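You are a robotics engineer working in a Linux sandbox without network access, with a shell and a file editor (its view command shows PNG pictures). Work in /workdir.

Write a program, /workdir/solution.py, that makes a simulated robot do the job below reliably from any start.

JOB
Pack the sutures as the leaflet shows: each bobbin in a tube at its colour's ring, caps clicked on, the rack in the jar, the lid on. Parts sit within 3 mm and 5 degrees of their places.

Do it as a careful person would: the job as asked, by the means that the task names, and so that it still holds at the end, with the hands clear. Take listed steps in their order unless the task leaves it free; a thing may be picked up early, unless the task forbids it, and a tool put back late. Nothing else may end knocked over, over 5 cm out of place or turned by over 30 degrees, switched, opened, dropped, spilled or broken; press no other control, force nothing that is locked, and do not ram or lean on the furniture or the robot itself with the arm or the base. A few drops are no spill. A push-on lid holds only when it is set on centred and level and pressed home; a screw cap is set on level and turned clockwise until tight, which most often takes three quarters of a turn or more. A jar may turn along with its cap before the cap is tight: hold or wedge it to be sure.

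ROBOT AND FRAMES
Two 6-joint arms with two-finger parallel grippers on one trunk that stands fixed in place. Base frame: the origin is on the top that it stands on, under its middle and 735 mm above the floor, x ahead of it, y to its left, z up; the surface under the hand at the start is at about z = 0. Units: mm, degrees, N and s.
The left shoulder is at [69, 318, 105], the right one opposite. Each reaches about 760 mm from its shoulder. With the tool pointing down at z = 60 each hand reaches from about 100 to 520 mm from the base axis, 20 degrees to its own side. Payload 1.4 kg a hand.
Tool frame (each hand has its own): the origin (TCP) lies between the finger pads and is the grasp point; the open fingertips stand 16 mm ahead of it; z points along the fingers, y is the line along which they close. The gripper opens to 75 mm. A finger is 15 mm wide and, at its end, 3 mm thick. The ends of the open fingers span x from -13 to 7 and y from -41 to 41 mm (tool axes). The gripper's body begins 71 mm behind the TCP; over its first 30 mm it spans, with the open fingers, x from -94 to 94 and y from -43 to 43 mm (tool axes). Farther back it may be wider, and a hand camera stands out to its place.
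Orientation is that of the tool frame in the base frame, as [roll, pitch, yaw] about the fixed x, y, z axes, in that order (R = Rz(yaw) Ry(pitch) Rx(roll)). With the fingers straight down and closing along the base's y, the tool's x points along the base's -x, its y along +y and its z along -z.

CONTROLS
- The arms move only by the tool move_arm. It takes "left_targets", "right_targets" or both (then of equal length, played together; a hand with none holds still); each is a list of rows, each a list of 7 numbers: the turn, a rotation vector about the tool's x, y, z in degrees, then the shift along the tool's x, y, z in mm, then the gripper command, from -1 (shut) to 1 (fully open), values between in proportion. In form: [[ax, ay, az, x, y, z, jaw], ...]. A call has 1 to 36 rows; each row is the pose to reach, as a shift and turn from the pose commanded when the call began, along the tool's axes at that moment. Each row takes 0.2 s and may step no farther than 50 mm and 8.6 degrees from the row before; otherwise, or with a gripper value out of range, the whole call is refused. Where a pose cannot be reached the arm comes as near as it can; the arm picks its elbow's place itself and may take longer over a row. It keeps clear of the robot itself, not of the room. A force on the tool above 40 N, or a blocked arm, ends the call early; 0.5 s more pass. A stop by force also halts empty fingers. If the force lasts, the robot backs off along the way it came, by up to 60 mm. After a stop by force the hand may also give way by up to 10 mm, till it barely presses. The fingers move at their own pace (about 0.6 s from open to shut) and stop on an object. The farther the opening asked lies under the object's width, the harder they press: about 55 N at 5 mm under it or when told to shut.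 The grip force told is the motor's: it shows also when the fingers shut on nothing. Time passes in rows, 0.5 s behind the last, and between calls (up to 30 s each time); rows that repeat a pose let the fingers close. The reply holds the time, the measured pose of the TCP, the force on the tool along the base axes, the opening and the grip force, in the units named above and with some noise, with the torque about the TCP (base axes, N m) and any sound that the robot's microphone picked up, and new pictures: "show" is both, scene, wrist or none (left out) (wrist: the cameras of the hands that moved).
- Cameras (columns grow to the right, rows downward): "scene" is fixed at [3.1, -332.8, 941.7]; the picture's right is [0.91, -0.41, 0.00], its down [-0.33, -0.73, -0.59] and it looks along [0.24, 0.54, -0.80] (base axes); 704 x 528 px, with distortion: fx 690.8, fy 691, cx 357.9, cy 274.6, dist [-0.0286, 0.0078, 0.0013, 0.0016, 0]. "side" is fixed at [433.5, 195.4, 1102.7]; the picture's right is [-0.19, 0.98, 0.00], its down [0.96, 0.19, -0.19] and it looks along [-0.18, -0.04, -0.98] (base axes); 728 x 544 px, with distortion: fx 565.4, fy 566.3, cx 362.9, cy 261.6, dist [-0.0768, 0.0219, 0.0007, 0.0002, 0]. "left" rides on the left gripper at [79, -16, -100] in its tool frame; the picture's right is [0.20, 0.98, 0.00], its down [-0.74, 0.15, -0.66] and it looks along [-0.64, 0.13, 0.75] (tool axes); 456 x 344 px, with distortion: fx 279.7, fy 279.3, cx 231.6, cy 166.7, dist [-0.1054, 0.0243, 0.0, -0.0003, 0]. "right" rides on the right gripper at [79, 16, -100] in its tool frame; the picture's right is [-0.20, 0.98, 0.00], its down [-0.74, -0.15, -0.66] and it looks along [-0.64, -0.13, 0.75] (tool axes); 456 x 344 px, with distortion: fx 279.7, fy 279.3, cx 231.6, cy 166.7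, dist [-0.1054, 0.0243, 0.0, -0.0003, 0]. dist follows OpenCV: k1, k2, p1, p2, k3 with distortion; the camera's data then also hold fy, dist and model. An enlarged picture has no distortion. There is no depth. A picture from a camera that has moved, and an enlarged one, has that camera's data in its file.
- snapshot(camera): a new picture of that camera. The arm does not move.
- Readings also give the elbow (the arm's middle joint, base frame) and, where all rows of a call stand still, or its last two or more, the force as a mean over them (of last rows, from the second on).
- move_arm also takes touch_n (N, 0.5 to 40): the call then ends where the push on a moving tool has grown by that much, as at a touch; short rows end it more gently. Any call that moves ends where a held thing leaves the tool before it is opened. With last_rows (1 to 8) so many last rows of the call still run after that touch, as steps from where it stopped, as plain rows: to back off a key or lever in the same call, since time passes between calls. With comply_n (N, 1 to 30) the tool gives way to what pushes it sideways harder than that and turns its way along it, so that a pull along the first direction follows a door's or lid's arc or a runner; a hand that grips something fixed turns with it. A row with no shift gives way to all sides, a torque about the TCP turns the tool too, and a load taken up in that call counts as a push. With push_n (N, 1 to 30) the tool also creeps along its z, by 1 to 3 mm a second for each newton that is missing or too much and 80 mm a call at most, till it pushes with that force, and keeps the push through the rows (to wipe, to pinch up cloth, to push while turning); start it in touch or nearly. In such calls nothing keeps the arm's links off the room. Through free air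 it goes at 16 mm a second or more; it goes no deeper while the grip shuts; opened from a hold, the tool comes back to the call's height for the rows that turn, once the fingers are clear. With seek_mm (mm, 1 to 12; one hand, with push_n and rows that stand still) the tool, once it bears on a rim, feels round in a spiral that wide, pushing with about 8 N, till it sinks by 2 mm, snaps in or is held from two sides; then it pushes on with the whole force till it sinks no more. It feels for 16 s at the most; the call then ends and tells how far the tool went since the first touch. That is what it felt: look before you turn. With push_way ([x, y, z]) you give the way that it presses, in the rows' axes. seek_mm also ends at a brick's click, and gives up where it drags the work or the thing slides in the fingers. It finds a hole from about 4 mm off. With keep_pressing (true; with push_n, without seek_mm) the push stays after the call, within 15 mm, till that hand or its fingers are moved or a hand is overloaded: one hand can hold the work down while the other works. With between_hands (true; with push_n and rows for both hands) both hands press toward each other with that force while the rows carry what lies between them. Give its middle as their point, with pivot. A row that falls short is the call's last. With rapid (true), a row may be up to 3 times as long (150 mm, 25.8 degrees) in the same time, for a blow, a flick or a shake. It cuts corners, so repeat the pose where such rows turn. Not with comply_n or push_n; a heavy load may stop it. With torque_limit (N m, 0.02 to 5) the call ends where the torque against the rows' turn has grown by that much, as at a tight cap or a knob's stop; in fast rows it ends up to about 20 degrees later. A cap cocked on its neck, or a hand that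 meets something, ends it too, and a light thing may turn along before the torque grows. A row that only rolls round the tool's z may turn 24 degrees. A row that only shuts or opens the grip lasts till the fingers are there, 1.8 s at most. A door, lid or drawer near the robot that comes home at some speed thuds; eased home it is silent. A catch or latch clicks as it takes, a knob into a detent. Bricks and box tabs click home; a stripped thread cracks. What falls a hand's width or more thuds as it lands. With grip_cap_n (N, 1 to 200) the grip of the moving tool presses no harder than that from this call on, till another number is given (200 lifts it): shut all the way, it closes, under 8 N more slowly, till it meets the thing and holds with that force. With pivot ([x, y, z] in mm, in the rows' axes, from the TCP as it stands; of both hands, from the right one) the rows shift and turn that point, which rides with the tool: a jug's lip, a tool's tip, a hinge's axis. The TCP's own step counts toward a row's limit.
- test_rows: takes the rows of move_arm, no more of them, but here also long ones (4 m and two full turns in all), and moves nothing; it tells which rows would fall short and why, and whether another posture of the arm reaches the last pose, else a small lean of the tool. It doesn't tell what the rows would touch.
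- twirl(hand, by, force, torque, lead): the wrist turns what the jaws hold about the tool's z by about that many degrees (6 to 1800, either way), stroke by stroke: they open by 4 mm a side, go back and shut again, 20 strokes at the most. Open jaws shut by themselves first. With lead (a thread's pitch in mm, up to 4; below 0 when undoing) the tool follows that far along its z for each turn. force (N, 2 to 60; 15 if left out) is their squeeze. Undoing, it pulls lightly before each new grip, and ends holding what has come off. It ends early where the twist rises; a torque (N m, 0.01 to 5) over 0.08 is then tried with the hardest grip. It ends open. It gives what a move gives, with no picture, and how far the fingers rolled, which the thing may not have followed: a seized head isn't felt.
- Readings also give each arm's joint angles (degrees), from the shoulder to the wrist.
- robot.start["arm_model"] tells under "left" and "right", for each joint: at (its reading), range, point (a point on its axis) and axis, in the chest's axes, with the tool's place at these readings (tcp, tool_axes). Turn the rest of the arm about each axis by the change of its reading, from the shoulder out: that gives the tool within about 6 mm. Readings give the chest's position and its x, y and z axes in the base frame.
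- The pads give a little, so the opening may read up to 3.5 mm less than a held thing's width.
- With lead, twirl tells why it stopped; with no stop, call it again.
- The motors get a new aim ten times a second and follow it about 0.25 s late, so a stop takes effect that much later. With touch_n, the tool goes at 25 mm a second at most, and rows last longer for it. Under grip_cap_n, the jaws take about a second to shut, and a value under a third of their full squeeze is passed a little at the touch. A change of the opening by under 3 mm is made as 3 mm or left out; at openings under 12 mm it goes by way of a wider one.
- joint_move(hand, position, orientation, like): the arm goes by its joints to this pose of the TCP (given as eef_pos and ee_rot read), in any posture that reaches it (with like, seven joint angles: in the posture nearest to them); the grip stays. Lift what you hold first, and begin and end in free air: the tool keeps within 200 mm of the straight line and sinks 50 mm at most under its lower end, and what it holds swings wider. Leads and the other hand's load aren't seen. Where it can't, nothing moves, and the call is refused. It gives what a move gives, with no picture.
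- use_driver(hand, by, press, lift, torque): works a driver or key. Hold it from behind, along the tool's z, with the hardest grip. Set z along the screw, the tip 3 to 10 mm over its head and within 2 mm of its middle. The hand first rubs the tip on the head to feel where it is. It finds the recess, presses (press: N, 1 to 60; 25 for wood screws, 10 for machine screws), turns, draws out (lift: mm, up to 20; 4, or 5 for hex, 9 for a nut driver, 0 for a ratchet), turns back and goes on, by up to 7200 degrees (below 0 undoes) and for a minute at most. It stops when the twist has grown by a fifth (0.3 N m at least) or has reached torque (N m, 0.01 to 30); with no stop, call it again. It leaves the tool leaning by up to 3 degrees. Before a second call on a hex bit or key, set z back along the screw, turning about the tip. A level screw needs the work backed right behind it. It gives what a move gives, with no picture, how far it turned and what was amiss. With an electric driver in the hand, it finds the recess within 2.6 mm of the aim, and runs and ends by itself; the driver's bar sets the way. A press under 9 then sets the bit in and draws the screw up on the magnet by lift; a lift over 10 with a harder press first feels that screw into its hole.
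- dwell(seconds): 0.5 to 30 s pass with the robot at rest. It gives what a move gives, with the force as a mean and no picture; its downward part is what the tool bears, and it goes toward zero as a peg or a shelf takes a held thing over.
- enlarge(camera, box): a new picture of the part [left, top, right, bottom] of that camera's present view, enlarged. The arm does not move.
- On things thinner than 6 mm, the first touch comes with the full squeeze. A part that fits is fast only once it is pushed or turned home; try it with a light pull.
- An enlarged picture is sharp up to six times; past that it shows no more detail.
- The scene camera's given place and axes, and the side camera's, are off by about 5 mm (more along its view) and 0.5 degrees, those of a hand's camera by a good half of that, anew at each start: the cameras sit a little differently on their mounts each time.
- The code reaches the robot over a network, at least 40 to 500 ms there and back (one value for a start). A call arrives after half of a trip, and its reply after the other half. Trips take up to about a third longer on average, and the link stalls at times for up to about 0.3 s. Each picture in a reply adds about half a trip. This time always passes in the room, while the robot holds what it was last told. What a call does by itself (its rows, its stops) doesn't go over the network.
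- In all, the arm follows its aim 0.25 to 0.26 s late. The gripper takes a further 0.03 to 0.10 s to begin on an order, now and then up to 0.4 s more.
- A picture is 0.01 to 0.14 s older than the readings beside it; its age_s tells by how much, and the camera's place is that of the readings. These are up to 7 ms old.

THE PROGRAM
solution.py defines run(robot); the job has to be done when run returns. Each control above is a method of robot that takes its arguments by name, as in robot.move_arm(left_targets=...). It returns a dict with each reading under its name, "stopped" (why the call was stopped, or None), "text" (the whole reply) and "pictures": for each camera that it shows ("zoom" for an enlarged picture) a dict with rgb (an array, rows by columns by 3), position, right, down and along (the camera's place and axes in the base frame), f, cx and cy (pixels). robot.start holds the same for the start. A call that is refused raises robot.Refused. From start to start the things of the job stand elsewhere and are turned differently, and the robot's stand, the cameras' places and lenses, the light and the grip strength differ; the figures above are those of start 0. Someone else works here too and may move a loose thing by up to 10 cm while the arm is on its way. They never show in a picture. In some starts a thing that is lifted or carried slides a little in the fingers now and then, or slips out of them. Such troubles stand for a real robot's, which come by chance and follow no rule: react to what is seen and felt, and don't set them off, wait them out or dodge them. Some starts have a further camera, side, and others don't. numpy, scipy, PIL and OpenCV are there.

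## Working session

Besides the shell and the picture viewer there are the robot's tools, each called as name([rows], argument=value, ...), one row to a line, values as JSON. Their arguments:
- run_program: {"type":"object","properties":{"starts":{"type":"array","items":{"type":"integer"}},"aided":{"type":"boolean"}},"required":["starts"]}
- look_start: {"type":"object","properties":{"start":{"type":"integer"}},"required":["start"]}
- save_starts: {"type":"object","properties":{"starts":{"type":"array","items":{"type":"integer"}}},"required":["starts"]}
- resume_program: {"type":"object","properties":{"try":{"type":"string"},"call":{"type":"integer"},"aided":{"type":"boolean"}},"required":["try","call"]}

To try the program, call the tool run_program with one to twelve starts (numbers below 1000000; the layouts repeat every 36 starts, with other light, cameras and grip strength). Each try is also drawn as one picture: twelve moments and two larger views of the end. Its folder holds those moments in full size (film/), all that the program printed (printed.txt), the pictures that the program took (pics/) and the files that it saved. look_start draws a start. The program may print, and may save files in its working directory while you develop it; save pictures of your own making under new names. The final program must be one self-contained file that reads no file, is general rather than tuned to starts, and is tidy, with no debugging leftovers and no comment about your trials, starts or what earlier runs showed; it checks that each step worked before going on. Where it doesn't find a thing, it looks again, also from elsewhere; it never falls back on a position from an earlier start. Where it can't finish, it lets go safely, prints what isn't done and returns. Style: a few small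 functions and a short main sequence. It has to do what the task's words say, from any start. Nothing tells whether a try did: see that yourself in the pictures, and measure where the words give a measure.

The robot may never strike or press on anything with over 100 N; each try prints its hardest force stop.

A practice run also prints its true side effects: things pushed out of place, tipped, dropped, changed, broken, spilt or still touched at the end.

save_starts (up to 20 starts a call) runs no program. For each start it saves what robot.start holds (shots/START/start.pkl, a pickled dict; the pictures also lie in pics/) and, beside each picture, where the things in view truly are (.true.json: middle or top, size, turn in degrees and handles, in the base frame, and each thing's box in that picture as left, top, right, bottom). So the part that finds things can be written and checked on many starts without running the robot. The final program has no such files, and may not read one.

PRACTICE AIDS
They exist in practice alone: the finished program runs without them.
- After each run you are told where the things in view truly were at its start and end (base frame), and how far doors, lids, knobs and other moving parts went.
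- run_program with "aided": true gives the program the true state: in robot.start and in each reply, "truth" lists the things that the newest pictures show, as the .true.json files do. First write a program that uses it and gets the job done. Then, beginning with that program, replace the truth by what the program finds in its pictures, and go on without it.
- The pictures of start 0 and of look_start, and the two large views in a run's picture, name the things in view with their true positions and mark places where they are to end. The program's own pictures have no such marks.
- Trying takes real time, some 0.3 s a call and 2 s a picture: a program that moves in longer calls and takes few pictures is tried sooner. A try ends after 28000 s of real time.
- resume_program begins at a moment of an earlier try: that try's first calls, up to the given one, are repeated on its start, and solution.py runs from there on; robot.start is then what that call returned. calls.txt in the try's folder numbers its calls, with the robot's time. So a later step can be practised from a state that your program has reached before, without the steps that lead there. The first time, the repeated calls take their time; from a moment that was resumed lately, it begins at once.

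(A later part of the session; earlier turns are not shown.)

run_program(starts=[96,63,122,132,170,135,138,38,39,41,42,43], aided=true)

```text
start 96: the program ran to its end; ended at 1270 s after 739 calls; force stops 0; side effects: none; picture: runs/021_start96/film.png
truly, at the start (base frame, mm): tube rack middle [356.0, -237.0, 59.0], turned -45.0 degrees; suture tube middle [229.0, 90.0, 41.0], turned 27.0 degrees; suture bobbin middle [161.0, -194.0, 35.0], turned 29.0 degrees; suture tube middle [247.0, 55.0, 41.0], turned 27.0 degrees; suture bobbin middle [103.0, -89.0, 35.0], turned 29.0 degrees; suture tube middle [265.0, 19.0, 41.0], turned 27.0 degrees; suture bobbin middle [200.0, -264.0, 35.0], turned 29.0 degrees; suture tube middle [283.0, -17.0, 41.0], turned 27.0 degrees; suture bobbin middle [122.0, -124.0, 35.0], turned 29.0 degrees; suture tube middle [301.0, -53.0, 41.0], turned 27.0 degrees; suture bobbin middle [180.0, -229.0, 35.0], turned 29.0 degrees; suture tube middle [319.0, -88.0, 41.0], turned 27.0 degrees; suture bobbin middle [141.0, -159.0, 35.0], turned 29.0 degrees; soaking jar middle [583.0, -330.0, 67.0], turned 28.0 degrees; steel lid middle [466.0, -120.0, 19.0], turned 137.0 degrees; tube cap middle [362.0, -422.0, 12.0], turned 65.0 degrees
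truly, at the end (base frame, mm): tube rack middle [481.0, -290.0, 64.0], turned -55.0 degrees; suture tube middle [452.0, -276.0, 45.0], turned -5.0 degrees; suture bobbin middle [455.0, -308.0, 43.0], turned 40.0 degrees; suture tube middle [454.0, -308.0, 45.0], turned -24.0 degrees; suture bobbin middle [484.0, -322.0, 43.0], turned -9.0 degrees; suture tube middle [483.0, -321.0, 45.0], turned 66.0 degrees; suture tube middle [506.0, -271.0, 45.0], turned -44.0 degrees; suture bobbin middle [507.0, -271.0, 43.0], turned 3.0 degrees; suture tube middle [478.0, -258.0, 45.0], turned -84.0 degrees; suture bobbin middle [478.0, -258.0, 43.0], turned 40.0 degrees; suture tube middle [509.0, -303.0, 45.0], turned -63.0 degrees; suture bobbin middle [452.0, -277.0, 43.0], turned -20.0 degrees; soaking jar middle [482.0, -290.0, 67.0], turned 32.0 degrees; steel lid middle [482.0, -289.0, 145.0], turned 117.0 degrees; tube cap middle [483.0, -321.0, 78.0], turned 45.0 degrees; tube cap middle [452.0, -276.0, 78.0], turned -164.0 degrees

start 63: the program ran to its end; ended at 1548 s after 839 calls; force stops 0; side effects: none; picture: runs/021_start63/film.png
truly, at the start (base frame, mm): tube rack middle [360.0, -103.0, 59.0], turned -63.0 degrees; suture tube middle [280.0, 119.0, 41.0], turned 53.0 degrees; suture bobbin middle [221.0, -105.0, 35.0], turned 45.0 degrees; suture tube middle [312.0, 95.0, 41.0], turned 53.0 degrees; suture bobbin middle [136.0, -20.0, 35.0], turned 45.0 degrees; suture tube middle [344.0, 71.0, 41.0], turned 53.0 degrees; suture bobbin middle [277.0, -161.0, 35.0], turned 45.0 degrees; suture tube middle [377.0, 47.0, 41.0], turned 53.0 degrees; suture bobbin middle [164.0, -48.0, 35.0], turned 45.0 degrees; suture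 tube middle [409.0, 23.0, 41.0], turned 53.0 degrees; suture bobbin middle [249.0, -133.0, 35.0], turned 45.0 degrees; suture tube middle [441.0, 0.0, 41.0], turned 53.0 degrees; suture bobbin middle [193.0, -76.0, 35.0], turned 45.0 degrees; soaking jar middle [637.0, -258.0, 67.0], turned 163.0 degrees; steel lid middle [535.0, -143.0, 19.0], turned 53.0 degrees; tube cap middle [360.0, -325.0, 12.0], turned 33.0 degrees
truly, at the end (base frame, mm): tube rack middle [522.0, -273.0, 64.0], turned -93.0 degrees; suture tube middle [537.0, -301.0, 45.0], turned 75.0 degrees; suture bobbin middle [491.0, -271.0, 43.0], turned -1.0 degrees; suture tube middle [540.0, -246.0, 45.0], turned -78.0 degrees; suture bobbin middle [505.0, -299.0, 43.0], turned 18.0 degrees; suture tube middle [554.0, -275.0, 45.0], turned -38.0 degrees; suture bobbin middle [537.0, -301.0, 43.0], turned 45.0 degrees; suture tube middle [508.0, -245.0, 45.0], turned -36.0 degrees; suture bobbin middle [554.0, -275.0, 43.0], turned -47.0 degrees; suture tube middle [491.0, -271.0, 45.0], turned -17.0 degrees; suture bobbin middle [540.0, -247.0, 43.0], turned -27.0 degrees; suture tube middle [505.0, -299.0, 45.0], turned 3.0 degrees; suture bobbin middle [508.0, -245.0, 43.0], turned -51.0 degrees; soaking jar middle [523.0, -274.0, 67.0], turned 166.0 degrees; steel lid middle [524.0, -273.0, 145.0], turned 43.0 degrees; tube cap middle [540.0, -246.0, 78.0], turned 133.0 degrees

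start 122: the program ran to its end; ended at 1326 s after 721 calls; force stops 0; side effects: none; picture: runs/021_start122/film.png
truly, at the start (base frame, mm): tube rack middle [375.0, -89.0, 59.0], turned -1.0 degrees; suture tube middle [295.0, 150.0, 41.0], turned 49.0 degrees; suture bobbin middle [176.0, -133.0, 35.0], turned 16.0 degrees; suture tube middle [325.0, 124.0, 41.0], turned 49.0 degrees; suture bobbin middle [142.0, -18.0, 35.0], turned 16.0 degrees; suture tube middle [355.0, 97.0, 41.0], turned 49.0 degrees; suture bobbin middle [198.0, -210.0, 35.0], turned 16.0 degrees; suture tube middle [386.0, 71.0, 41.0], turned 49.0 degrees; suture bobbin middle [153.0, -57.0, 35.0], turned 16.0 degrees; suture tube middle [416.0, 45.0, 41.0], turned 49.0 degrees; suture bobbin middle [187.0, -172.0, 35.0], turned 16.0 degrees; suture tube middle [446.0, 18.0, 41.0], turned 49.0 degrees; suture bobbin middle [165.0, -95.0, 35.0], turned 16.0 degrees; soaking jar middle [718.0, -307.0, 67.0], turned -98.0 degrees; steel lid middle [552.0, -169.0, 19.0], turned 46.0 degrees; tube cap middle [441.0, -299.0, 12.0], turned 48.0 degrees
truly, at the end (base frame, mm): tube rack middle [354.0, -221.0, 64.0], turned -121.0 degrees; suture tube middle [354.0, -188.0, 45.0], turned -81.0 degrees; suture bobbin middle [327.0, -205.0, 43.0], turned -38.0 degrees; suture tube middle [381.0, -205.0, 45.0], turned -140.0 degrees; suture bobbin middle [327.0, -235.0, 43.0], turned -17.0 degrees; suture tube middle [327.0, -205.0, 45.0], turned -56.0 degrees; suture bobbin middle [353.0, -252.0, 43.0], turned 30.0 degrees; suture tube middle [381.0, -236.0, 45.0], turned -162.0 degrees; suture bobbin middle [381.0, -236.0, 43.0], turned 1.0 degrees; suture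 tube middle [326.0, -235.0, 45.0], turned -2.0 degrees; suture bobbin middle [381.0, -205.0, 43.0], turned -5.0 degrees; suture tube middle [353.0, -252.0, 45.0], turned 82.0 degrees; suture bobbin middle [354.0, -188.0, 43.0], turned -55.0 degrees; soaking jar middle [352.0, -221.0, 67.0], turned -97.0 degrees; steel lid middle [352.0, -222.0, 145.0], turned 36.0 degrees; tube cap middle [381.0, -236.0, 78.0], turned 58.0 degrees

start 132: the program ran to its end; ended at 1215 s after 692 calls; force stops 0; side effects: none; picture: runs/021_start132/film.png
truly, at the start (base frame, mm): tube rack middle [356.0, -237.0, 59.0], turned -45.0 degrees; suture tube middle [229.0, 90.0, 41.0], turned 27.0 degrees; suture bobbin middle [161.0, -194.0, 35.0], turned 29.0 degrees; suture tube middle [247.0, 55.0, 41.0], turned 27.0 degrees; suture bobbin middle [103.0, -89.0, 35.0], turned 29.0 degrees; suture tube middle [265.0, 19.0, 41.0], turned 27.0 degrees; suture bobbin middle [200.0, -264.0, 35.0], turned 29.0 degrees; suture tube middle [283.0, -17.0, 41.0], turned 27.0 degrees; suture bobbin middle [122.0, -124.0, 35.0], turned 29.0 degrees; suture tube middle [301.0, -53.0, 41.0], turned 27.0 degrees; suture bobbin middle [180.0, -229.0, 35.0], turned 29.0 degrees; suture tube middle [319.0, -88.0, 41.0], turned 27.0 degrees; suture bobbin middle [141.0, -159.0, 35.0], turned 29.0 degrees; soaking jar middle [583.0, -330.0, 67.0], turned 28.0 degrees; steel lid middle [466.0, -120.0, 19.0], turned 137.0 degrees; tube cap middle [362.0, -422.0, 12.0], turned 65.0 degrees
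truly, at the end (base frame, mm): tube rack middle [582.0, -331.0, 64.0], turned -55.0 degrees; suture tube middle [553.0, -317.0, 45.0], turned -4.0 degrees; suture bobbin middle [556.0, -349.0, 43.0], turned 52.0 degrees; suture tube middle [556.0, -349.0, 45.0], turned -24.0 degrees; suture bobbin middle [586.0, -362.0, 43.0], turned -10.0 degrees; suture tube middle [579.0, -300.0, 45.0], turned -104.0 degrees; suture tube middle [585.0, -362.0, 45.0], turned 27.0 degrees; suture bobbin middle [608.0, -314.0, 43.0], turned -61.0 degrees; suture tube middle [608.0, -313.0, 45.0], turned -6.0 degrees; suture bobbin middle [579.0, -300.0, 43.0], turned 28.0 degrees; suture tube middle [611.0, -344.0, 45.0], turned -65.0 degrees; suture bobbin middle [554.0, -317.0, 43.0], turned -17.0 degrees; soaking jar middle [583.0, -330.0, 67.0], turned 28.0 degrees; steel lid middle [583.0, -330.0, 145.0], turned 118.0 degrees; tube cap middle [556.0, -349.0, 78.0], turned 94.0 degrees; tube cap middle [553.0, -317.0, 78.0], turned -155.0 degrees

start 170: the simulator could not run this start; take another

start 135: the program ran to its end; ended at 1511 s after 720 calls; force stops 0; side effects: none; picture: runs/021_start135/film.png
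truly, at the start (base frame, mm): tube rack middle [360.0, -103.0, 59.0], turned -63.0 degrees; suture tube middle [280.0, 119.0, 41.0], turned 53.0 degrees; suture bobbin middle [221.0, -105.0, 35.0], turned 45.0 degrees; suture tube middle [312.0, 95.0, 41.0], turned 53.0 degrees; suture bobbin middle [136.0, -20.0, 35.0], turned 45.0 degrees; suture tube middle [344.0, 71.0, 41.0], turned 53.0 degrees; suture bobbin middle [277.0, -161.0, 35.0], turned 45.0 degrees; suture tube middle [377.0, 47.0, 41.0], turned 53.0 degrees; suture bobbin middle [164.0, -48.0, 35.0], turned 45.0 degrees; suture tube middle [409.0, 23.0, 41.0], turned 53.0 degrees; suture bobbin middle [249.0, -133.0, 35.0], turned 45.0 degrees; suture tube middle [441.0, 0.0, 41.0], turned 53.0 degrees; suture bobbin middle [193.0, -76.0, 35.0], turned 45.0 degrees; soaking jar middle [637.0, -258.0, 67.0], turned 163.0 degrees; steel lid middle [535.0, -143.0, 19.0], turned 53.0 degrees; tube cap middle [360.0, -325.0, 12.0], turned 33.0 degrees
truly, at the end (base frame, mm): tube rack middle [527.0, -275.0, 64.0], turned -96.0 degrees; suture tube middle [540.0, -304.0, 45.0], turned 72.0 degrees; suture bobbin middle [495.0, -272.0, 43.0], turned 16.0 degrees; suture tube middle [545.0, -249.0, 45.0], turned -78.0 degrees; suture bobbin middle [509.0, -301.0, 43.0], turned 5.0 degrees; suture tube middle [559.0, -278.0, 45.0], turned -41.0 degrees; suture bobbin middle [540.0, -303.0, 43.0], turned 28.0 degrees; suture tube middle [514.0, -247.0, 45.0], turned -37.0 degrees; suture bobbin middle [558.0, -278.0, 43.0], turned 63.0 degrees; suture tube middle [495.0, -272.0, 45.0], turned -6.0 degrees; suture bobbin middle [545.0, -249.0, 43.0], turned -43.0 degrees; suture tube middle [509.0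, -301.0, 45.0], turned 4.0 degrees; suture bobbin middle [515.0, -246.0, 43.0], turned -55.0 degrees; soaking jar middle [526.0, -275.0, 67.0], turned 170.0 degrees; steel lid middle [526.0, -274.0, 145.0], turned 43.0 degrees; tube cap middle [559.0, -278.0, 78.0], turned 73.0 degrees

start 138: the program ran to its end; ended at 1219 s after 747 calls; force stops 0; side effects: none; picture: runs/021_start138/film.png
truly, at the start (base frame, mm): tube rack middle [303.0, -112.0, 59.0], turned 130.0 degrees; suture tube middle [276.0, 103.0, 41.0], turned 47.0 degrees; suture bobbin middle [202.0, -185.0, 35.0], turned 32.0 degrees; suture tube middle [305.0, 76.0, 41.0], turned 47.0 degrees; suture bobbin middle [138.0, -84.0, 35.0], turned 32.0 degrees; suture tube middle [335.0, 48.0, 41.0], turned 47.0 degrees; suture bobbin middle [245.0, -253.0, 35.0], turned 32.0 degrees; suture tube middle [364.0, 21.0, 41.0], turned 47.0 degrees; suture bobbin middle [159.0, -118.0, 35.0], turned 32.0 degrees; suture tube middle [393.0, -6.0, 41.0], turned 47.0 degrees; suture bobbin middle [224.0, -219.0, 35.0], turned 32.0 degrees; suture tube middle [422.0, -34.0, 41.0], turned 47.0 degrees; suture bobbin middle [181.0, -151.0, 35.0], turned 32.0 degrees; soaking jar middle [628.0, -289.0, 67.0], turned -75.0 degrees; steel lid middle [504.0, -162.0, 19.0], turned -165.0 degrees; tube cap middle [342.0, -320.0, 12.0], turned 56.0 degrees
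truly, at the end (base frame, mm): tube rack middle [257.0, -80.0, 64.0], turned 151.0 degrees; suture tube middle [226.0, -80.0, 45.0], turned 17.0 degrees; suture bobbin middle [273.0, -53.0, 43.0], turned 37.0 degrees; suture tube middle [273.0, -107.0, 45.0], turned 88.0 degrees; suture bobbin middle [240.0, -53.0, 43.0], turned 12.0 degrees; suture tube middle [241.0, -52.0, 45.0], turned 87.0 degrees; suture bobbin middle [226.0, -81.0, 43.0], turned 68.0 degrees; suture tube middle [289.0, -79.0, 45.0], turned -24.0 degrees; suture bobbin middle [242.0, -108.0, 43.0], turned 68.0 degrees; suture tube middle [273.0, -52.0, 45.0], turned 48.0 degrees; suture bobbin middle [273.0, -107.0, 43.0], turned 74.0 degrees; suture tube middle [242.0, -108.0, 45.0], turned 56.0 degrees; suture bobbin middle [289.0, -79.0, 43.0], turned 103.0 degrees; soaking jar middle [257.0, -81.0, 67.0], turned -67.0 degrees; steel lid middle [258.0, -82.0, 145.0], turned -135.0 degrees; tube cap middle [273.0, -52.0, 78.0], turned 167.0 degrees

start 38: the program ran to its end; ended at 1301 s after 719 calls; force stops 0; side effects: none; picture: runs/021_start38/film.png
truly, at the start (base frame, mm): tube rack middle [280.0, 105.0, 59.0], turned -29.0 degrees; suture tube middle [357.0, 437.0, 41.0], turned 3.0 degrees; suture bobbin middle [231.0, 313.0, 35.0], turned -17.0 degrees; suture tube middle [360.0, 397.0, 41.0], turned 3.0 degrees; suture bobbin middle [267.0, 428.0, 35.0], turned -17.0 degrees; suture tube middle [362.0, 357.0, 41.0], turned 3.0 degrees; suture bobbin middle [207.0, 237.0, 35.0], turned -17.0 degrees; suture tube middle [364.0, 317.0, 41.0], turned 3.0 degrees; suture bobbin middle [255.0, 389.0, 35.0], turned -17.0 degrees; suture tube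 middle [367.0, 277.0, 41.0], turned 3.0 degrees; suture bobbin middle [219.0, 275.0, 35.0], turned -17.0 degrees; suture tube middle [369.0, 237.0, 41.0], turned 3.0 degrees; suture bobbin middle [243.0, 351.0, 35.0], turned -17.0 degrees; soaking jar middle [461.0, -184.0, 67.0], turned -137.0 degrees; steel lid middle [438.0, -28.0, 19.0], turned -1.0 degrees; tube cap middle [260.0, -33.0, 12.0], turned 5.0 degrees
truly, at the end (base frame, mm): tube rack middle [462.0, -185.0, 64.0], turned -70.0 degrees; suture tube middle [491.0, -174.0, 45.0], turned -159.0 degrees; suture bobbin middle [433.0, -196.0, 43.0], turned -129.0 degrees; suture tube middle [457.0, -216.0, 45.0], turned -73.0 degrees; suture bobbin middle [457.0, -216.0, 43.0], turned -125.0 degrees; suture tube middle [433.0, -196.0, 45.0], turned -126.0 degrees; suture bobbin middle [487.0, -206.0, 43.0], turned -142.0 degrees; suture tube middle [487.0, -205.0, 45.0], turned -7.0 degrees; suture bobbin middle [491.0, -174.0, 43.0], turned -144.0 degrees; suture tube middle [438.0, -165.0, 45.0], turned -58.0 degrees; suture bobbin middle [467.0, -155.0, 43.0], turned -160.0 degrees; suture tube middle [467.0, -154.0, 45.0], turned -105.0 degrees; suture bobbin middle [438.0, -165.0, 43.0], turned -122.0 degrees; soaking jar middle [461.0, -183.0, 67.0], turned -137.0 degrees; steel lid middle [462.0, -184.0, 145.0], turned -21.0 degrees; tube cap middle [491.0, -174.0, 78.0], turned 45.0 degrees

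start 39: the program ran to its end; ended at 1236 s after 725 calls; force stops 0; side effects: none; picture: runs/021_start39/film.png
truly, at the start (base frame, mm): tube rack middle [277.0, 181.0, 59.0], turned -86.0 degrees; suture tube middle [465.0, 349.0, 41.0], turned -1.0 degrees; suture bobbin middle [246.0, 396.0, 35.0], turned 16.0 degrees; suture tube middle [464.0, 309.0, 41.0], turned -1.0 degrees; suture bobbin middle [212.0, 511.0, 35.0], turned 16.0 degrees; suture tube middle [463.0, 269.0, 41.0], turned -1.0 degrees; suture bobbin middle [268.0, 319.0, 35.0], turned 16.0 degrees; suture tube middle [462.0, 229.0, 41.0], turned -1.0 degrees; suture bobbin middle [223.0, 473.0, 35.0], turned 16.0 degrees; suture tube middle [461.0, 189.0, 41.0], turned -1.0 degrees; suture bobbin middle [257.0, 357.0, 35.0], turned 16.0 degrees; suture tube middle [460.0, 149.0, 41.0], turned -1.0 degrees; suture bobbin middle [235.0, 434.0, 35.0], turned 16.0 degrees; soaking jar middle [473.0, -152.0, 67.0], turned -108.0 degrees; steel lid middle [439.0, 40.0, 19.0], turned -3.0 degrees; tube cap middle [203.0, 24.0, 12.0], turned 19.0 degrees
truly, at the end (base frame, mm): tube rack middle [473.0, -152.0, 64.0], turned -134.0 degrees; suture tube middle [443.0, -161.0, 45.0], turned -18.0 degrees; suture bobbin middle [451.0, -129.0, 43.0], turned -79.0 degrees; suture tube middle [466.0, -182.0, 45.0], turned -65.0 degrees; suture bobbin middle [443.0, -162.0, 43.0], turned -93.0 degrees; suture tube middle [496.0, -173.0, 45.0], turned -19.0 degrees; suture bobbin middle [466.0, -182.0, 43.0], turned -80.0 degrees; suture tube middle [503.0, -143.0, 45.0], turned -128.0 degrees; suture tube middle [480.0, -121.0, 45.0], turned -108.0 degrees; suture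 bobbin middle [504.0, -143.0, 43.0], turned -83.0 degrees; suture tube middle [450.0, -129.0, 45.0], turned -43.0 degrees; soaking jar middle [474.0, -152.0, 67.0], turned -108.0 degrees; steel lid middle [474.0, -153.0, 145.0], turned -22.0 degrees; tube cap middle [503.0, -143.0, 78.0], turned 51.0 degrees; tube cap middle [466.0, -182.0, 78.0], turned -71.0 degrees; tube cap middle [443.0, -161.0, 78.0], turned -51.0 degrees

start 41: the program ran to its end; ended at 1634 s after 711 calls; force stops 0; side effects: none; picture: runs/021_start41/film.png
truly, at the start (base frame, mm): tube rack middle [288.0, 126.0, 59.0], turned -142.0 degrees; suture tube middle [448.0, 360.0, 41.0], turned -1.0 degrees; suture bobbin middle [306.0, 346.0, 35.0], turned -15.0 degrees; suture tube middle [447.0, 320.0, 41.0], turned -1.0 degrees; suture bobbin middle [338.0, 461.0, 35.0], turned -15.0 degrees; suture tube middle [447.0, 280.0, 41.0], turned -1.0 degrees; suture bobbin middle [285.0, 268.0, 35.0], turned -15.0 degrees; suture tube middle [447.0, 240.0, 41.0], turned -1.0 degrees; suture bobbin middle [328.0, 423.0, 35.0], turned -15.0 degrees; suture tube middle [446.0, 200.0, 41.0], turned -1.0 degrees; suture bobbin middle [296.0, 307.0, 35.0], turned -15.0 degrees; suture tube middle [446.0, 160.0, 41.0], turned -1.0 degrees; suture bobbin middle [317.0, 384.0, 35.0], turned -15.0 degrees; soaking jar middle [451.0, -237.0, 67.0], turned 42.0 degrees; steel lid middle [435.0, -12.0, 19.0], turned 10.0 degrees; tube cap middle [193.0, -81.0, 12.0], turned 34.0 degrees
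truly, at the end (base frame, mm): tube rack middle [451.0, -238.0, 64.0], turned 168.0 degrees; suture tube middle [421.0, -248.0, 45.0], turned -140.0 degrees; suture bobbin middle [458.0, -207.0, 43.0], turned -137.0 degrees; suture tube middle [445.0, -269.0, 45.0], turned -70.0 degrees; suture bobbin middle [427.0, -216.0, 43.0], turned -106.0 degrees; suture tube middle [475.0, -259.0, 45.0], turned -11.0 degrees; suture bobbin middle [422.0, -247.0, 43.0], turned -95.0 degrees; suture tube middle [481.0, -228.0, 45.0], turned -130.0 degrees; suture bobbin middle [444.0, -269.0, 43.0], turned -85.0 degrees; suture tube middle [428.0, -217.0, 45.0], turned -61.0 degrees; suture bobbin middle [474.0, -260.0, 43.0], turned -102.0 degrees; suture tube middle [458.0, -207.0, 45.0], turned -72.0 degrees; suture bobbin middle [481.0, -229.0, 43.0], turned -86.0 degrees; soaking jar middle [451.0, -237.0, 67.0], turned 42.0 degrees; steel lid middle [451.0, -237.0, 145.0], turned -20.0 degrees; tube cap middle [475.0, -259.0, 78.0], turned 15.0 degrees

start 42: the program ran to its end; ended at 1543 s after 774 calls; force stops 0; side effects: none; picture: runs/021_start42/film.png
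truly, at the start (base frame, mm): tube rack middle [286.0, 120.0, 59.0], turned 163.0 degrees; suture tube middle [441.0, 420.0, 41.0], turned 3.0 degrees; suture bobbin middle [239.0, 342.0, 35.0], turned 10.0 degrees; suture tube middle [443.0, 381.0, 41.0], turned 3.0 degrees; suture bobbin middle [218.0, 460.0, 35.0], turned 10.0 degrees; suture tube middle [445.0, 341.0, 41.0], turned 3.0 degrees; suture bobbin middle [252.0, 263.0, 35.0], turned 10.0 degrees; suture tube middle [448.0, 301.0, 41.0], turned 3.0 degrees; suture bobbin middle [225.0, 421.0, 35.0], turned 10.0 degrees; suture tube middle [450.0, 261.0, 41.0], turned 3.0 degrees; suture bobbin middle [246.0, 302.0, 35.0], turned 10.0 degrees; suture tube middle [452.0, 221.0, 41.0], turned 3.0 degrees; suture bobbin middle [232.0, 381.0, 35.0], turned 10.0 degrees; soaking jar middle [530.0, -242.0, 67.0], turned -63.0 degrees; steel lid middle [439.0, -4.0, 19.0], turned 1.0 degrees; tube cap middle [264.0, -44.0, 12.0], turned -7.0 degrees
truly, at the end (base frame, mm): tube rack middle [527.0, -243.0, 64.0], turned 112.0 degrees; suture tube middle [503.0, -224.0, 45.0], turned -57.0 degrees; suture bobbin middle [555.0, -231.0, 43.0], turned -114.0 degrees; suture tube middle [532.0, -212.0, 45.0], turned -127.0 degrees; suture bobbin middle [532.0, -211.0, 43.0], turned -142.0 degrees; suture tube middle [523.0, -275.0, 45.0], turned -58.0 degrees; suture bobbin middle [503.0, -223.0, 43.0], turned -72.0 degrees; suture tube middle [552.0, -263.0, 45.0], turned -7.0 degrees; suture bobbin middle [498.0, -254.0, 43.0], turned -127.0 degrees; suture tube middle [498.0, -255.0, 45.0], turned -114.0 degrees; suture bobbin middle [523.0, -275.0, 43.0], turned -73.0 degrees; suture tube middle [556.0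, -231.0, 45.0], turned -128.0 degrees; suture bobbin middle [552.0, -262.0, 43.0], turned -179.0 degrees; soaking jar middle [529.0, -243.0, 67.0], turned -63.0 degrees; steel lid middle [529.0, -244.0, 145.0], turned -29.0 degrees; tube cap middle [503.0, -224.0, 78.0], turned -127.0 degrees

start 43: the program ran to its end; ended at 1483 s after 710 calls; force stops 0; side effects: none; picture: runs/021_start43/film.png
truly, at the start (base frame, mm): tube rack middle [259.0, 161.0, 59.0], turned -153.0 degrees; suture tube middle [414.0, 365.0, 41.0], turned -9.0 degrees; suture bobbin middle [246.0, 343.0, 35.0], turned 20.0 degrees; suture tube middle [408.0, 325.0, 41.0], turned -9.0 degrees; suture bobbin middle [204.0, 455.0, 35.0], turned 20.0 degrees; suture tube middle [402.0, 286.0, 41.0], turned -9.0 degrees; suture bobbin middle [274.0, 268.0, 35.0], turned 20.0 degrees; suture tube middle [395.0, 246.0, 41.0], turned -9.0 degrees; suture bobbin middle [218.0, 418.0, 35.0], turned 20.0 degrees; suture tube middle [389.0, 207.0, 41.0], turned -9.0 degrees; suture bobbin middle [260.0, 305.0, 35.0], turned 20.0 degrees; suture tube middle [382.0, 167.0, 41.0], turned -9.0 degrees; suture bobbin middle [232.0, 380.0, 35.0], turned 20.0 degrees; soaking jar middle [441.0, -142.0, 67.0], turned 131.0 degrees; steel lid middle [431.0, 38.0, 19.0], turned -85.0 degrees; tube cap middle [194.0, 24.0, 12.0], turned 0.0 degrees
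truly, at the end (base frame, mm): tube rack middle [441.0, -141.0, 64.0], turned 157.0 degrees; suture tube middle [422.0, -116.0, 45.0], turned -89.0 degrees; suture tube middle [453.0, -112.0, 45.0], turned -128.0 degrees; suture bobbin middle [422.0, -116.0, 43.0], turned -99.0 degrees; suture tube middle [410.0, -145.0, 45.0], turned -31.0 degrees; suture bobbin middle [410.0, -145.0, 43.0], turned -54.0 degrees; suture tube middle [429.0, -170.0, 45.0], turned -78.0 degrees; suture bobbin middle [429.0, -169.0, 43.0], turned -98.0 degrees; suture tube middle [472.0, -137.0, 45.0], turned -149.0 degrees; suture bobbin middle [460.0, -166.0, 43.0], turned -145.0 degrees; suture tube middle [460.0, -166.0, 45.0], turned -9.0 degrees; soaking jar middle [441.0, -141.0, 67.0], turned 131.0 degrees; steel lid middle [441.0, -140.0, 145.0], turned -104.0 degrees; tube cap middle [472.0, -137.0, 78.0], turned 22.0 degrees; tube cap middle [429.0, -170.0, 78.0], turned -89.0 degrees; tube cap middle [453.0, -112.0, 78.0], turned -28.0 degrees
```

```bash
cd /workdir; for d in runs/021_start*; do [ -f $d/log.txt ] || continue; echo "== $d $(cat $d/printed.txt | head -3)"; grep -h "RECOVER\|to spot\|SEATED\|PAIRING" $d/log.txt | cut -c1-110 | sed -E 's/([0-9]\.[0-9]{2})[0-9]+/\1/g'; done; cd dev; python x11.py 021
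```

```text
== runs/021_start122 
[117  388.6] PAIRING [0 2 4 3 1 5] total 0.47 margin 2.92
[142  453.8] PAIRING [0 2 4 3 1 5] total 1.02 margin 4.66
[274  645.9] MOVE right rack to spot cost 0.87 tilt 25 az 90 -20 drop 0
[633 1174.1] MOVE right jar to spot cost 1.3 tilt 60 az 10 10 drop 0
[695 1276.7] SEATED full rack [ 1.38 -0.1   0.  ]
== runs/021_start132 
[120  383.1] PAIRING [0 2 4 3 1 5] total 0.62 margin 1.56
[148  471.3] PAIRING [0 2 4 3 1 5] total 0.78 margin 5.05
[463  878.1] RECOVER the cap is not where it was
[662 1163.9] SEATED full rack [-1.16 -1.07  0.  ]
== runs/021_start135 
[116  418.5] PAIRING [0 2 4 3 1 5] total 0.08 margin 2.58
[143  502.6] PAIRING [0 2 4 3 1 5] total 1.45 margin 4.10
[641 1348.1] MOVE right jar to spot cost 0.39 tilt 40 az 20 20 drop 0
[694 1454.0] SEATED full rack [ 0.4  -0.51  0.  ]
== runs/021_start138 
[116  356.3] PAIRING [0 2 4 3 1 5] total 0.17 margin 2.43
[141  415.8] PAIRING [0 2 4 3 1 5] total 0.38 margin 4.21
[177  470.4] RECOVER the rack is not where it was
[609 1012.6] MOVE right full rack to spot cost 0.01 tilt 20 az 30 30 drop 0
[633 1045.7] MOVE right jar to spot cost 0.38 tilt 40 az 20 20 drop 0
[684 1129.1] SEATED full rack [1.94 0.5  0.  ]
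[684 1129.1] RECOVER the full rack does not sit right
[715 1168.4] SEATED full rack [0.09 1.11 0.  ]
== runs/021_start38 
[136  427.0] PAIRING [0 2 4 3 1 5] total 0.48 margin 2.90
[164  506.7] PAIRING [0 2 4 3 1 5] total 0.69 margin 4.89
[648 1202.2] SEATED full rack [2.73 1.31 0.  ]
[648 1202.2] RECOVER the full rack does not sit right
[688 1251.4] SEATED full rack [ 0.5  -1.23  0.  ]
== runs/021_start39 
[138  429.1] PAIRING [0 2 4 3 1 5] total 0.07 margin 2.26
[163  482.7] PAIRING [0 2 4 3 1 5] total 0.76 margin 5.58
[643 1134.7] SEATED full rack [3.14 0.89 0.  ]
[643 1134.7] RECOVER the full rack does not sit right
[698 1186.8] SEATED full rack [-0.96  0.6   0.  ]
== runs/021_start41 
[142  513.1] PAIRING [0 2 4 3 1 5] total 0.08 margin 2.84
[170  611.0] PAIRING [0 2 4 3 1 5] total 0.84 margin 5.64
[649 1512.3] SEATED full rack [1.4  1.43 0.  ]
[649 1512.3] RECOVER the full rack does not sit right
[683 1570.4] SEATED full rack [-0.5  -1.36  0.  ]
== runs/021_start42 
[138  465.5] PAIRING [0 2 4 3 1 5] total 0.16 margin 2.98
[165  546.1] PAIRING [0 2 4 3 1 5] total 0.50 margin 5.35
[458 1023.5] RECOVER the cap is not where it was
[689 1413.4] SEATED full rack [ 2.66 -1.76  0.  ]
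[689 1413.4] RECOVER the full rack does not sit right
[714 1446.0] SEATED full rack [-2.34 -0.3   0.  ]
[714 1446.0] RECOVER the full rack does not sit right
[744 1484.2] SEATED full rack [-1.64 -0.27  0.  ]
== runs/021_start43 
[141  471.8] PAIRING [0 2 4 3 1 5] total 0.19 margin 2.46
[168  553.7] PAIRING [0 2 4 3 1 5] total 0.56 margin 4.55
[649 1382.1] SEATED full rack [2.22 1.94 0.  ]
[649 1382.1] RECOVER the full rack does not sit right
[680 1422.3] SEATED full rack [-0.08  0.44  0.  ]
== runs/021_start63 
[120  408.9] PAIRING [0 2 4 3 1 5] total 0.21 margin 2.77
[148  500.4] PAIRING [0 2 4 3 1 5] total 0.95 margin 3.89
[172  549.5] PAIRING [0 2 4 3 1 5] total 1.15 margin 5.48
[670 1290.1] MOVE right jar to spot cost 0.39 tilt 40 az 20 20 drop 0
[726 1387.3] SEATED full rack [ 3.02 -0.06  0.  ]
[726 1387.3] RECOVER the full rack does not sit right
[766 1433.5] SEATED full rack [-2.36  0.51  0.  ]
[766 1433.5] RECOVER the full rack does not sit right
[807 1490.1] SEATED full rack [-0.32  0.83  0.  ]
== runs/021_start96 
[119  376.4] PAIRING [0 2 4 3 1 5] total 0.78 margin 1.76
[148  477.2] PAIRING [0 2 4 3 1 5] total 0.94 margin 4.41
[629 1109.1] MOVE right jar to spot cost 0.19 tilt 35 az 360 0 drop 0
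[682 1192.2] SEATED full rack [2.99 0.2  0.  ]
[682 1192.2] RECOVER the full rack does not sit right
[712 1223.8] SEATED full rack [-1.88 -0.22  0.  ]
('tube', 'ring') [(0, 1), (1, 66)]
('rack', 'spot') [(1, 1)]
('bobbin', 'tube') [(1, 66)]
('cap', 'tube') [(0, 2), (1, 63), (2, 3)]
('jar', 'spot') [(1, 5)]
('full rack', 'jar') [(0, 10), (1, 11)]
('lid', 'jar') [(1, 11)]
('full rack', 'spot') [(1, 1)]
('tube', 'ring') 66 [-1.    0.05  0.87] [0.6  0.54 0.49] [-2.135 -1.975 -1.    -0.1    0.235]
('bobbin', 'tube') 66 [-0.22 -0.13  0.43] [0.46 0.46 0.3 ] [-1.235 -1.    -0.1    0.475  0.735]
```

```bash
cd /workdir; ls; cat build.sh; wc -l src/*.py; cat dev/extra.py; cat src/a_base.py src/b_shapes.py
```

```text
build.sh
dev
pics
runs
shots
solution.py
src
start0
view
#!/bin/bash
# usage: build.sh [extra files appended after the program]
cd /workdir; cat src/[a-z]_*.py "$@" > solution.py; python -c "import ast;ast.parse(open('/workdir/solution.py').read())"; wc -l solution.py
  154 src/a_base.py
  190 src/b_shapes.py
  139 src/c_vision.py
  164 src/d_arm.py
   39 src/e_plan.py
  216 src/f_find.py
  375 src/g_handle.py
  208 src/h_job.py
 1485 total
CLEAR_LEAD = 4
"""Packs the sutures: tubes into the rack, bobbins by ring colour, caps on, rack into the jar, lid on.

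Lengths are in mm and angles in degrees. Poses are 4 x 4 matrices; points of the table plane and of
pictures are complex numbers.
"""
from contextlib import suppress
from dataclasses import dataclass, replace
from itertools import chain, permutations, product
from operator import attrgetter, itemgetter

import cv2
import numpy as np
from numpy.linalg import inv, norm
from scipy.ndimage import maximum_filter
from scipy.optimize import least_squares, linear_sum_assignment
from scipy.spatial import Delaunay
from scipy.spatial.transform import Rotation


class Trouble(Exception):
    """A step has not worked."""


class NoView(Trouble):
    """A hand's camera cannot be brought to see a spot."""


class Stuck(Trouble):
    """A part does not go into its holder."""


class Missing(Trouble):
    """A thing is not where it was last seen."""

    def __init__(self, thing):
        super().__init__("the %s is not where it was" % thing.shape.name)
        self.thing = thing


# ---------------------------------------------------------------- geometry

def shift(x=0.0, y=0.0, z=0.0):
    pose = np.tile(np.eye(4), np.broadcast(x, y, z).shape + (1, 1))
    pose[..., 0, 3], pose[..., 1, 3], pose[..., 2, 3] = x, y, z
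    return pose


def spin(axis, angle):
    i, j = (axis + 1) % 3, (axis + 2) % 3
    pose = np.tile(np.eye(4), np.shape(angle) + (1, 1))
    pose[..., i, i] = pose[..., j, j] = np.cos(np.radians(angle))
    pose[..., j, i] = np.sin(np.radians(angle))
    pose[..., i, j] = -pose[..., j, i]
    return pose


def to_pose(motion):
    """The pose of a shift and a rotation vector."""
    pose = shift(*motion[:3])
    pose[:3, :3] = cv2.Rodrigues(np.radians(motion[3:]))[0]
    return pose


def to_motion(pose):
    return np.concatenate([pose[..., :3, 3], Rotation.from_matrix(pose[..., :3, :3]).as_rotvec(degrees=True)], -1)


def displaced(pose, motion):
    """The pose shifted, and turned about its own origin, in the outer frame's axes."""
    origin = shift(*pose[:3, 3])
    return origin @ to_pose(motion) @ inv(origin) @ pose


def transform(pose, points):
    return points @ np.swapaxes(pose[..., :3, :3], -1, -2) + pose[..., None, :3, 3]


def polar(angle):
    return np.exp(1j * np.radians(angle))


def flat(pose):
    return pose[..., 0, 3] + 1j * pose[..., 1, 3]


def space(spots, z):
    return np.stack(np.broadcast_arrays(np.real(spots), np.imag(spots), z), -1)


def standing(spot, z=0.0, yaw=0.0):
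    return shift(np.real(spot), np.imag(spot), z) @ spin(2, yaw)


def heading(pose):
    return np.angle(pose[..., 0, 0] + 1j * pose[..., 1, 0], deg=True)


def leaning(azimuth, tilt):
    """A hand whose fingers point down and lean toward the azimuth, with its camera behind them."""
    return spin(2, azimuth) @ spin(1, 180 - np.asarray(tilt))


# ---------------------------------------------------------------- the arm's links

LINKS = ((2, (20, 0, 0)), (1, (0, 0, 264)), (1, (-60, 0, 245)), (1, (0, 0, 74)), (0, (0, 0, 0)), (2, (44, 0, 166.3)))
LOWEST = np.array([-140, -85, 24, -88, -88, -118])
HIGHEST = np.array([140, 115, 170, 88, 88, 118])
HOME = np.array([0, 25, 80, 75, 0, 0])


def forward(joints):
    pose = np.eye(4)
    for (axis, link), angle in zip(LINKS, np.moveaxis(joints, -1, 0)):
        pose = pose @ spin(axis, angle) @ shift(*link)
    return pose


def inverse(pose, stretch=516):
    """The joint angles for a tool pose, which is drawn in level where it lies beyond the arm's stretch."""
    wrist = pose[..., :3, 3] - pose[..., :3, :3] @ LINKS[5][1]
    swing = np.degrees(np.arctan2(wrist[..., 1], wrist[..., 0]))
    hand = spin(2, -swing) @ pose
    pitch = np.arctan2(-hand[..., 0, 2], -hand[..., 2, 2]) + np.pi
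    line = wrist[..., 2] + 1j * (np.hypot(wrist[..., 0], wrist[..., 1]) - 20) - 74 * np.exp(1j * pitch)
    line = line.real + 1j * np.minimum(line.imag, np.sqrt(np.maximum(stretch ** 2 - line.real ** 2, 0)))
    upper, fore = 264, 245 - 60j
    bend = np.arccos(np.clip((abs(line) ** 2 - upper ** 2 - abs(fore) ** 2) / (2 * upper * abs(fore)), -1, 1))
    shoulder = np.angle(line / (upper + abs(fore) * np.exp(1j * bend)))
    elbow = bend - np.angle(fore)
    return np.degrees(np.stack([np.radians(swing), shoulder, elbow, pitch - shoulder - elbow,
                                np.arcsin(np.clip(-hand[..., 1, 2], -1, 1)),
                                np.arctan2(hand[..., 1, 0], hand[..., 1, 1])], -1))


def hand_spheres(opening):
    """Spheres (x, y, z, radius) in the tool frame that outline the fingers, the hand and its camera."""
    z = np.r_[16:-56:-4.0]
    back = np.interp(-z, [-16, 40, 53], [-5, -55, -88])
    thickness = np.interp(-z, [-16, 10, 50], [3, 7, 27])
    fingers = [np.c_[x + 0 * z, side * (opening / 2 + out) + 0 * z, z, 0 * z]
               for x in np.linspace(7, back, 5) for side in (1, -1) for out in (0, thickness)]
    body = [(x, y, -82, 22) for x in (0, -38, -75) for y in (-30, 30)] + [(-44, 0, z, 42) for z in (-120, -170)]
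    return np.vstack(fingers + body + [(20, 0, -115, 16), (50, 0, -112, 20), (82, 8, -104, 24), (82, -8, -104, 24)])


def clearance(points, radii, posts):
    """How far groups of spheres stay from upright cylinders (spot, radius, top)."""
    spots, heights = points[..., 0] + 1j * points[..., 1], points[..., 2]
    least = np.full(spots.shape, 1e3)
    for spot, radius, top in posts:
        least = np.minimum(least, np.maximum(abs(spots - spot) - radius.real, heights - top.real))
    return (least - radii).min(-1)


# ---------------------------------------------------------------- the things

WHOLE, NEAR, FAR = (-180, 180), (-80, 80), (100, 260)
HOLES = 31.5 * polar(60 * np.arange(6))
ROW = 40 * (np.arange(6) - 2.5) + 0j
GRID = 52 * np.add.outer([-1, 0, 1], [-0.5j, 0.5j]).ravel()


@dataclass(frozen=True, eq=False)
class Shape:
    """A thing's form, described from the middle of its foot."""
    name: str
    posts: tuple            # upright cylinders (spot, radius, top) that hold all of it
    rings: tuple = ()       # circular edges: (spot, radius, height, arc as seen from the camera)
    walls: tuple = ()       # round walls: (radius, from height, to height)
    width: float = 0.0      # between the fingers
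    grip: float = 0.0       # height at which it is pinched
    lines: tuple = ()       # straight edges: (from, to, number of points)
    hidden: float = 0.0     # height up to which a holder hides it
    hides: float = -np.inf  # height up to which it hides what it holds
    aside: tuple = (0, 0, 0)    # of the pinch from its axis, along the tool's axes

    @property
    def top(self):
        return max([top for _, _, top in self.posts] + [z for _, _, z, _ in self.rings])

    @property
    def span(self):
        return max(abs(spot) + radius for spot, radius, _ in self.posts)

    def outline(self, eye):
        """Points on the edges that an eye at this place sees, and the edges' directions."""
        view = complex(eye[0], eye[1])
        points, directions = [], []
        for spot, radius, z, (first, last) in self.rings:
            count = int(np.clip(radius * 4, 24, 90) * (last - first) / 360)
            around = polar(np.angle(view - spot, deg=True) + np.linspace(first, last, count))
            points.append(space(spot + radius * around, z))
            directions.append(space(1j * around, 0))
        for radius, low, high in self.walls:
            z = np.linspace(low, high, int(np.clip((high - low) / 1.5, 4, 30)))
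            z = z[z > self.hidden]
            for side in (1, -1):
                angle = np.angle(view) + side * np.arccos(min(1, radius / abs(view)))
                points.append(space(radius * np.exp(1j * angle), z))
                directions.append(space(0 * z, 1))
        for first, last, count in self.lines:
            points.append(np.linspace(first, last, count))
            directions.append(np.tile(np.subtract(last, first) / norm(np.subtract(last, first)), (count, 1)))
        points, directions = np.vstack(points), np.vstack(directions)
        return points[points[:, 2] >= self.hidden], directions[points[:, 2] >= self.hidden]


def rings_at(spots, rings):
    return tuple((spot, *ring[1:]) for spot in spots for ring in rings)


def block(name, top, bore):
    return Shape(name, tuple((spot, 31, top) for spot in ROW), rings_at(ROW, [(0, bore, top, WHOLE)]), hides=top,
                 lines=[((-118, side, top), (118, side, top), 60) for side in (-22.5, 22.5)]
                 + [((end, -20, top), (end, 20, top), 12) for end in (-120, 120)])


TUBE = Shape("tube", ((0, 8.5, 72),),
             ((0, 8.6, 72, WHOLE), (0, 6.7, 72, WHOLE), (0, 8.4, 1, NEAR), (0, 6.6, 3.5, WHOLE)),
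             ((8.4, 3, 70), (6.6, 6, 66)), 17, 61)
BOBBIN = Shape("bobbin", ((0, 6, 60),),
               ((0, 4.55, 60, WHOLE), (0, 5.9, 58.5, WHOLE), (0, 5.9, 8, NEAR), (0, 5.9, 1.9, NEAR)),
               ((5.9, 2, 7), (5.58, 11, 48), (5.9, 52, 57)), 12, 50)
CAP = Shape("cap", ((0, 11.2, 16),), ((0, 10.3, 16, WHOLE), (0, 11.25, 14.85, WHOLE), (0, 11.2, 0, NEAR)),
            ((11.2, 1, 12),), 22.4, 11.5)
RING = Shape("ring", (), ((0, 14.55, 40, WHOLE), (0, 10.4, 40, WHOLE)), hides=40)
KNOB = ((0, 6, 118, WHOLE), (0, 8, 115.9, WHOLE), (0, 8, 100, NEAR))
RACK = Shape("rack", ((0, 47, 40), (0, 8, 118)), rings_at(HOLES, RING.rings) + KNOB + ((0, 47, 40, WHOLE),),
             ((8, 102, 115), (3.95, 45, 90)), 16, 109)
FULL_RACK = replace(RACK, name="full rack", walls=((8, 102, 115), (3.95, 80, 96)),
                    rings=rings_at(HOLES, [(0, 10.3, 82, WHOLE), (0, 14.55, 40, NEAR)]) + 2 * KNOB + ((0, 47, 40, NEAR),))
LID = Shape("lid", ((0, 55, 11), (0, 11, 38)), ((0, 55, 11, WHOLE), (0, 8, 38, WHOLE)), ((11, 23, 34),), 22, 28)
JAR = Shape("jar", tuple((54 * polar(angle), 4, 134) for angle in range(0, 360, 8)),
            ((0, 53, 134, WHOLE), (0, 50.3, 134, WHOLE), (0, 50, 5, WHOLE)),
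            ((52.9, 10, 125), (50, 10, 125)), 3.5, 127, aside=(-5, 51, 8))
TUBE_BLOCK, BOBBIN_BLOCK = block("block of tubes", 28, 9.6), block("block of bobbins", 26, 7.1)
TRAY = Shape("tray of caps", tuple((1.15 * spot, 42, 4) for spot in GRID))
SPOT = Shape("spot", ())
FINGERS = Shape("open fingers", (), hidden=-np.inf, lines=[
    (np.multiply(first, [1, side, 1]), np.multiply(last, [1, side, 1]), count) for side in (1, -1)
    for first, last, count in (((6.2, 40.67, 13), (6.2, 43.7, -4), 12), ((6.35, 44.45, -10), (6.3, 49.25, -22), 10),
                               ((-8, 37.2, 11.5), (-28.3, 38, -11), 14), ((6.9, 38.5, 14.4), (6.9, 39.7, 14.4), 3))])

# The share of its outline that shows a thing to be where it is looked for.
LEAST_SHARES = {TUBE: 0.3, BOBBIN: 0.35, CAP: 0.42, RACK: 0.34, FULL_RACK: 0.34, LID: 0.45, JAR: 0.28,
                TUBE_BLOCK: 0.45, BOBBIN_BLOCK: 0.38}


@dataclass(frozen=True)
class Sign:
    """How a thing is known from afar: by a mark in each of its slots."""
    mark: Shape
    z: float
    slots: np.ndarray
    period: float           # of its symmetry
    least: float            # match that shows it to be there


MIDDLE = np.zeros(1)
SIGNS = {
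    RACK: Sign(RING, 0, HOLES, 60, 0.5),
    BOBBIN_BLOCK: Sign(replace(BOBBIN, rings=((0, 6, 58.5, FAR), (0, 7, 21, NEAR)), hidden=20), 5, ROW, 180, 0.6),
    TRAY: Sign(CAP, 4, GRID, 180, 0.45),
    FULL_RACK: Sign(replace(CAP, rings=CAP.rings[1:2], walls=()), 66, HOLES, 60, 0.45),
    CAP: Sign(CAP, 2, MIDDLE, 1, 0.55),
    LID: Sign(LID, 0, MIDDLE, 1, 0.5),
    TUBE_BLOCK: Sign(replace(TUBE, rings=((0, 8.5, 72, WHOLE), (0, 9.6, 23, WHOLE)), walls=((8.4, 35, 70),)), 5, ROW, 180, 0.45),
    JAR: Sign(JAR, 0, MIDDLE, 1, 0.35),
}


class Thing:
    """A shape at a place. It moves with what it is on: the table, another thing or a hand."""

    def __init__(self, shape, on, local):
        self.shape, self.on, self.local = shape, on, local
        self.level = local[2, 3]        # the height at which it is known to stand
        self.credit = 0.0               # added to the share of its outline, once it has proved hard to see
        self.puts = 0                   # how often it has been set down
        self.colour = self.home = None

    @property
    def pose(self):
        return self.on.pose @ self.local

    @pose.setter
    def pose(self, pose):
        self.local = inv(self.on.pose) @ pose

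    @property
    def holders(self):
        """What it is on, and what that is on, down to the table or the hand."""
        return [self.on] + self.on.holders if isinstance(self.on, Thing) else []

    @property
    def root(self):
        """The loose thing that it is a part of."""
        return self.on.root if self.holders and self.on.shape not in (TRAY, JAR) else self

    @property
    def showing(self):
        """Its shape without what its holders hide."""
        sunk = [holder.shape.hides - (inv(holder.pose) @ self.pose)[2, 3] for holder in self.holders]
        return replace(self.shape, hidden=max([0, *sunk]))

    def at(self, z):
        return (self.pose @ shift(z=z))[:3, 3]

    def distance(self, spots):
        return abs(flat(self.pose) - spots)

    def leave_for(self, arm):
        self.home = Thing(SPOT, self.on, self.local)
        self.home.level = self.level
        self.local, self.on = inv(arm.pose) @ self.pose, arm

    def go_home(self):
        self.on, self.local, self.level = self.home.on, self.home.local, self.home.level


class Table:
    """All that is known to stand on the table."""
    pose = np.eye(4)

    def __init__(self):
        self.things = []

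    def add(self, shape, on, local):
        self.things.append(Thing(shape, on, local))
        return self.things[-1]

    def all(self, *shapes):
        return [thing for thing in self.things if thing.shape in shapes]

    def posts(self, without=None):
        posts = [(0, 1e4, 0), (0, 60, 900)]     # the table top and the robot's trunk
        for thing in self.things:
            if without not in (thing, *thing.holders):
                pose = thing.pose
                posts += [(flat(pose @ standing(spot)), radius, pose[2, 3] + top)
                          for spot, radius, top in thing.shape.posts]
        return np.array(posts)
```

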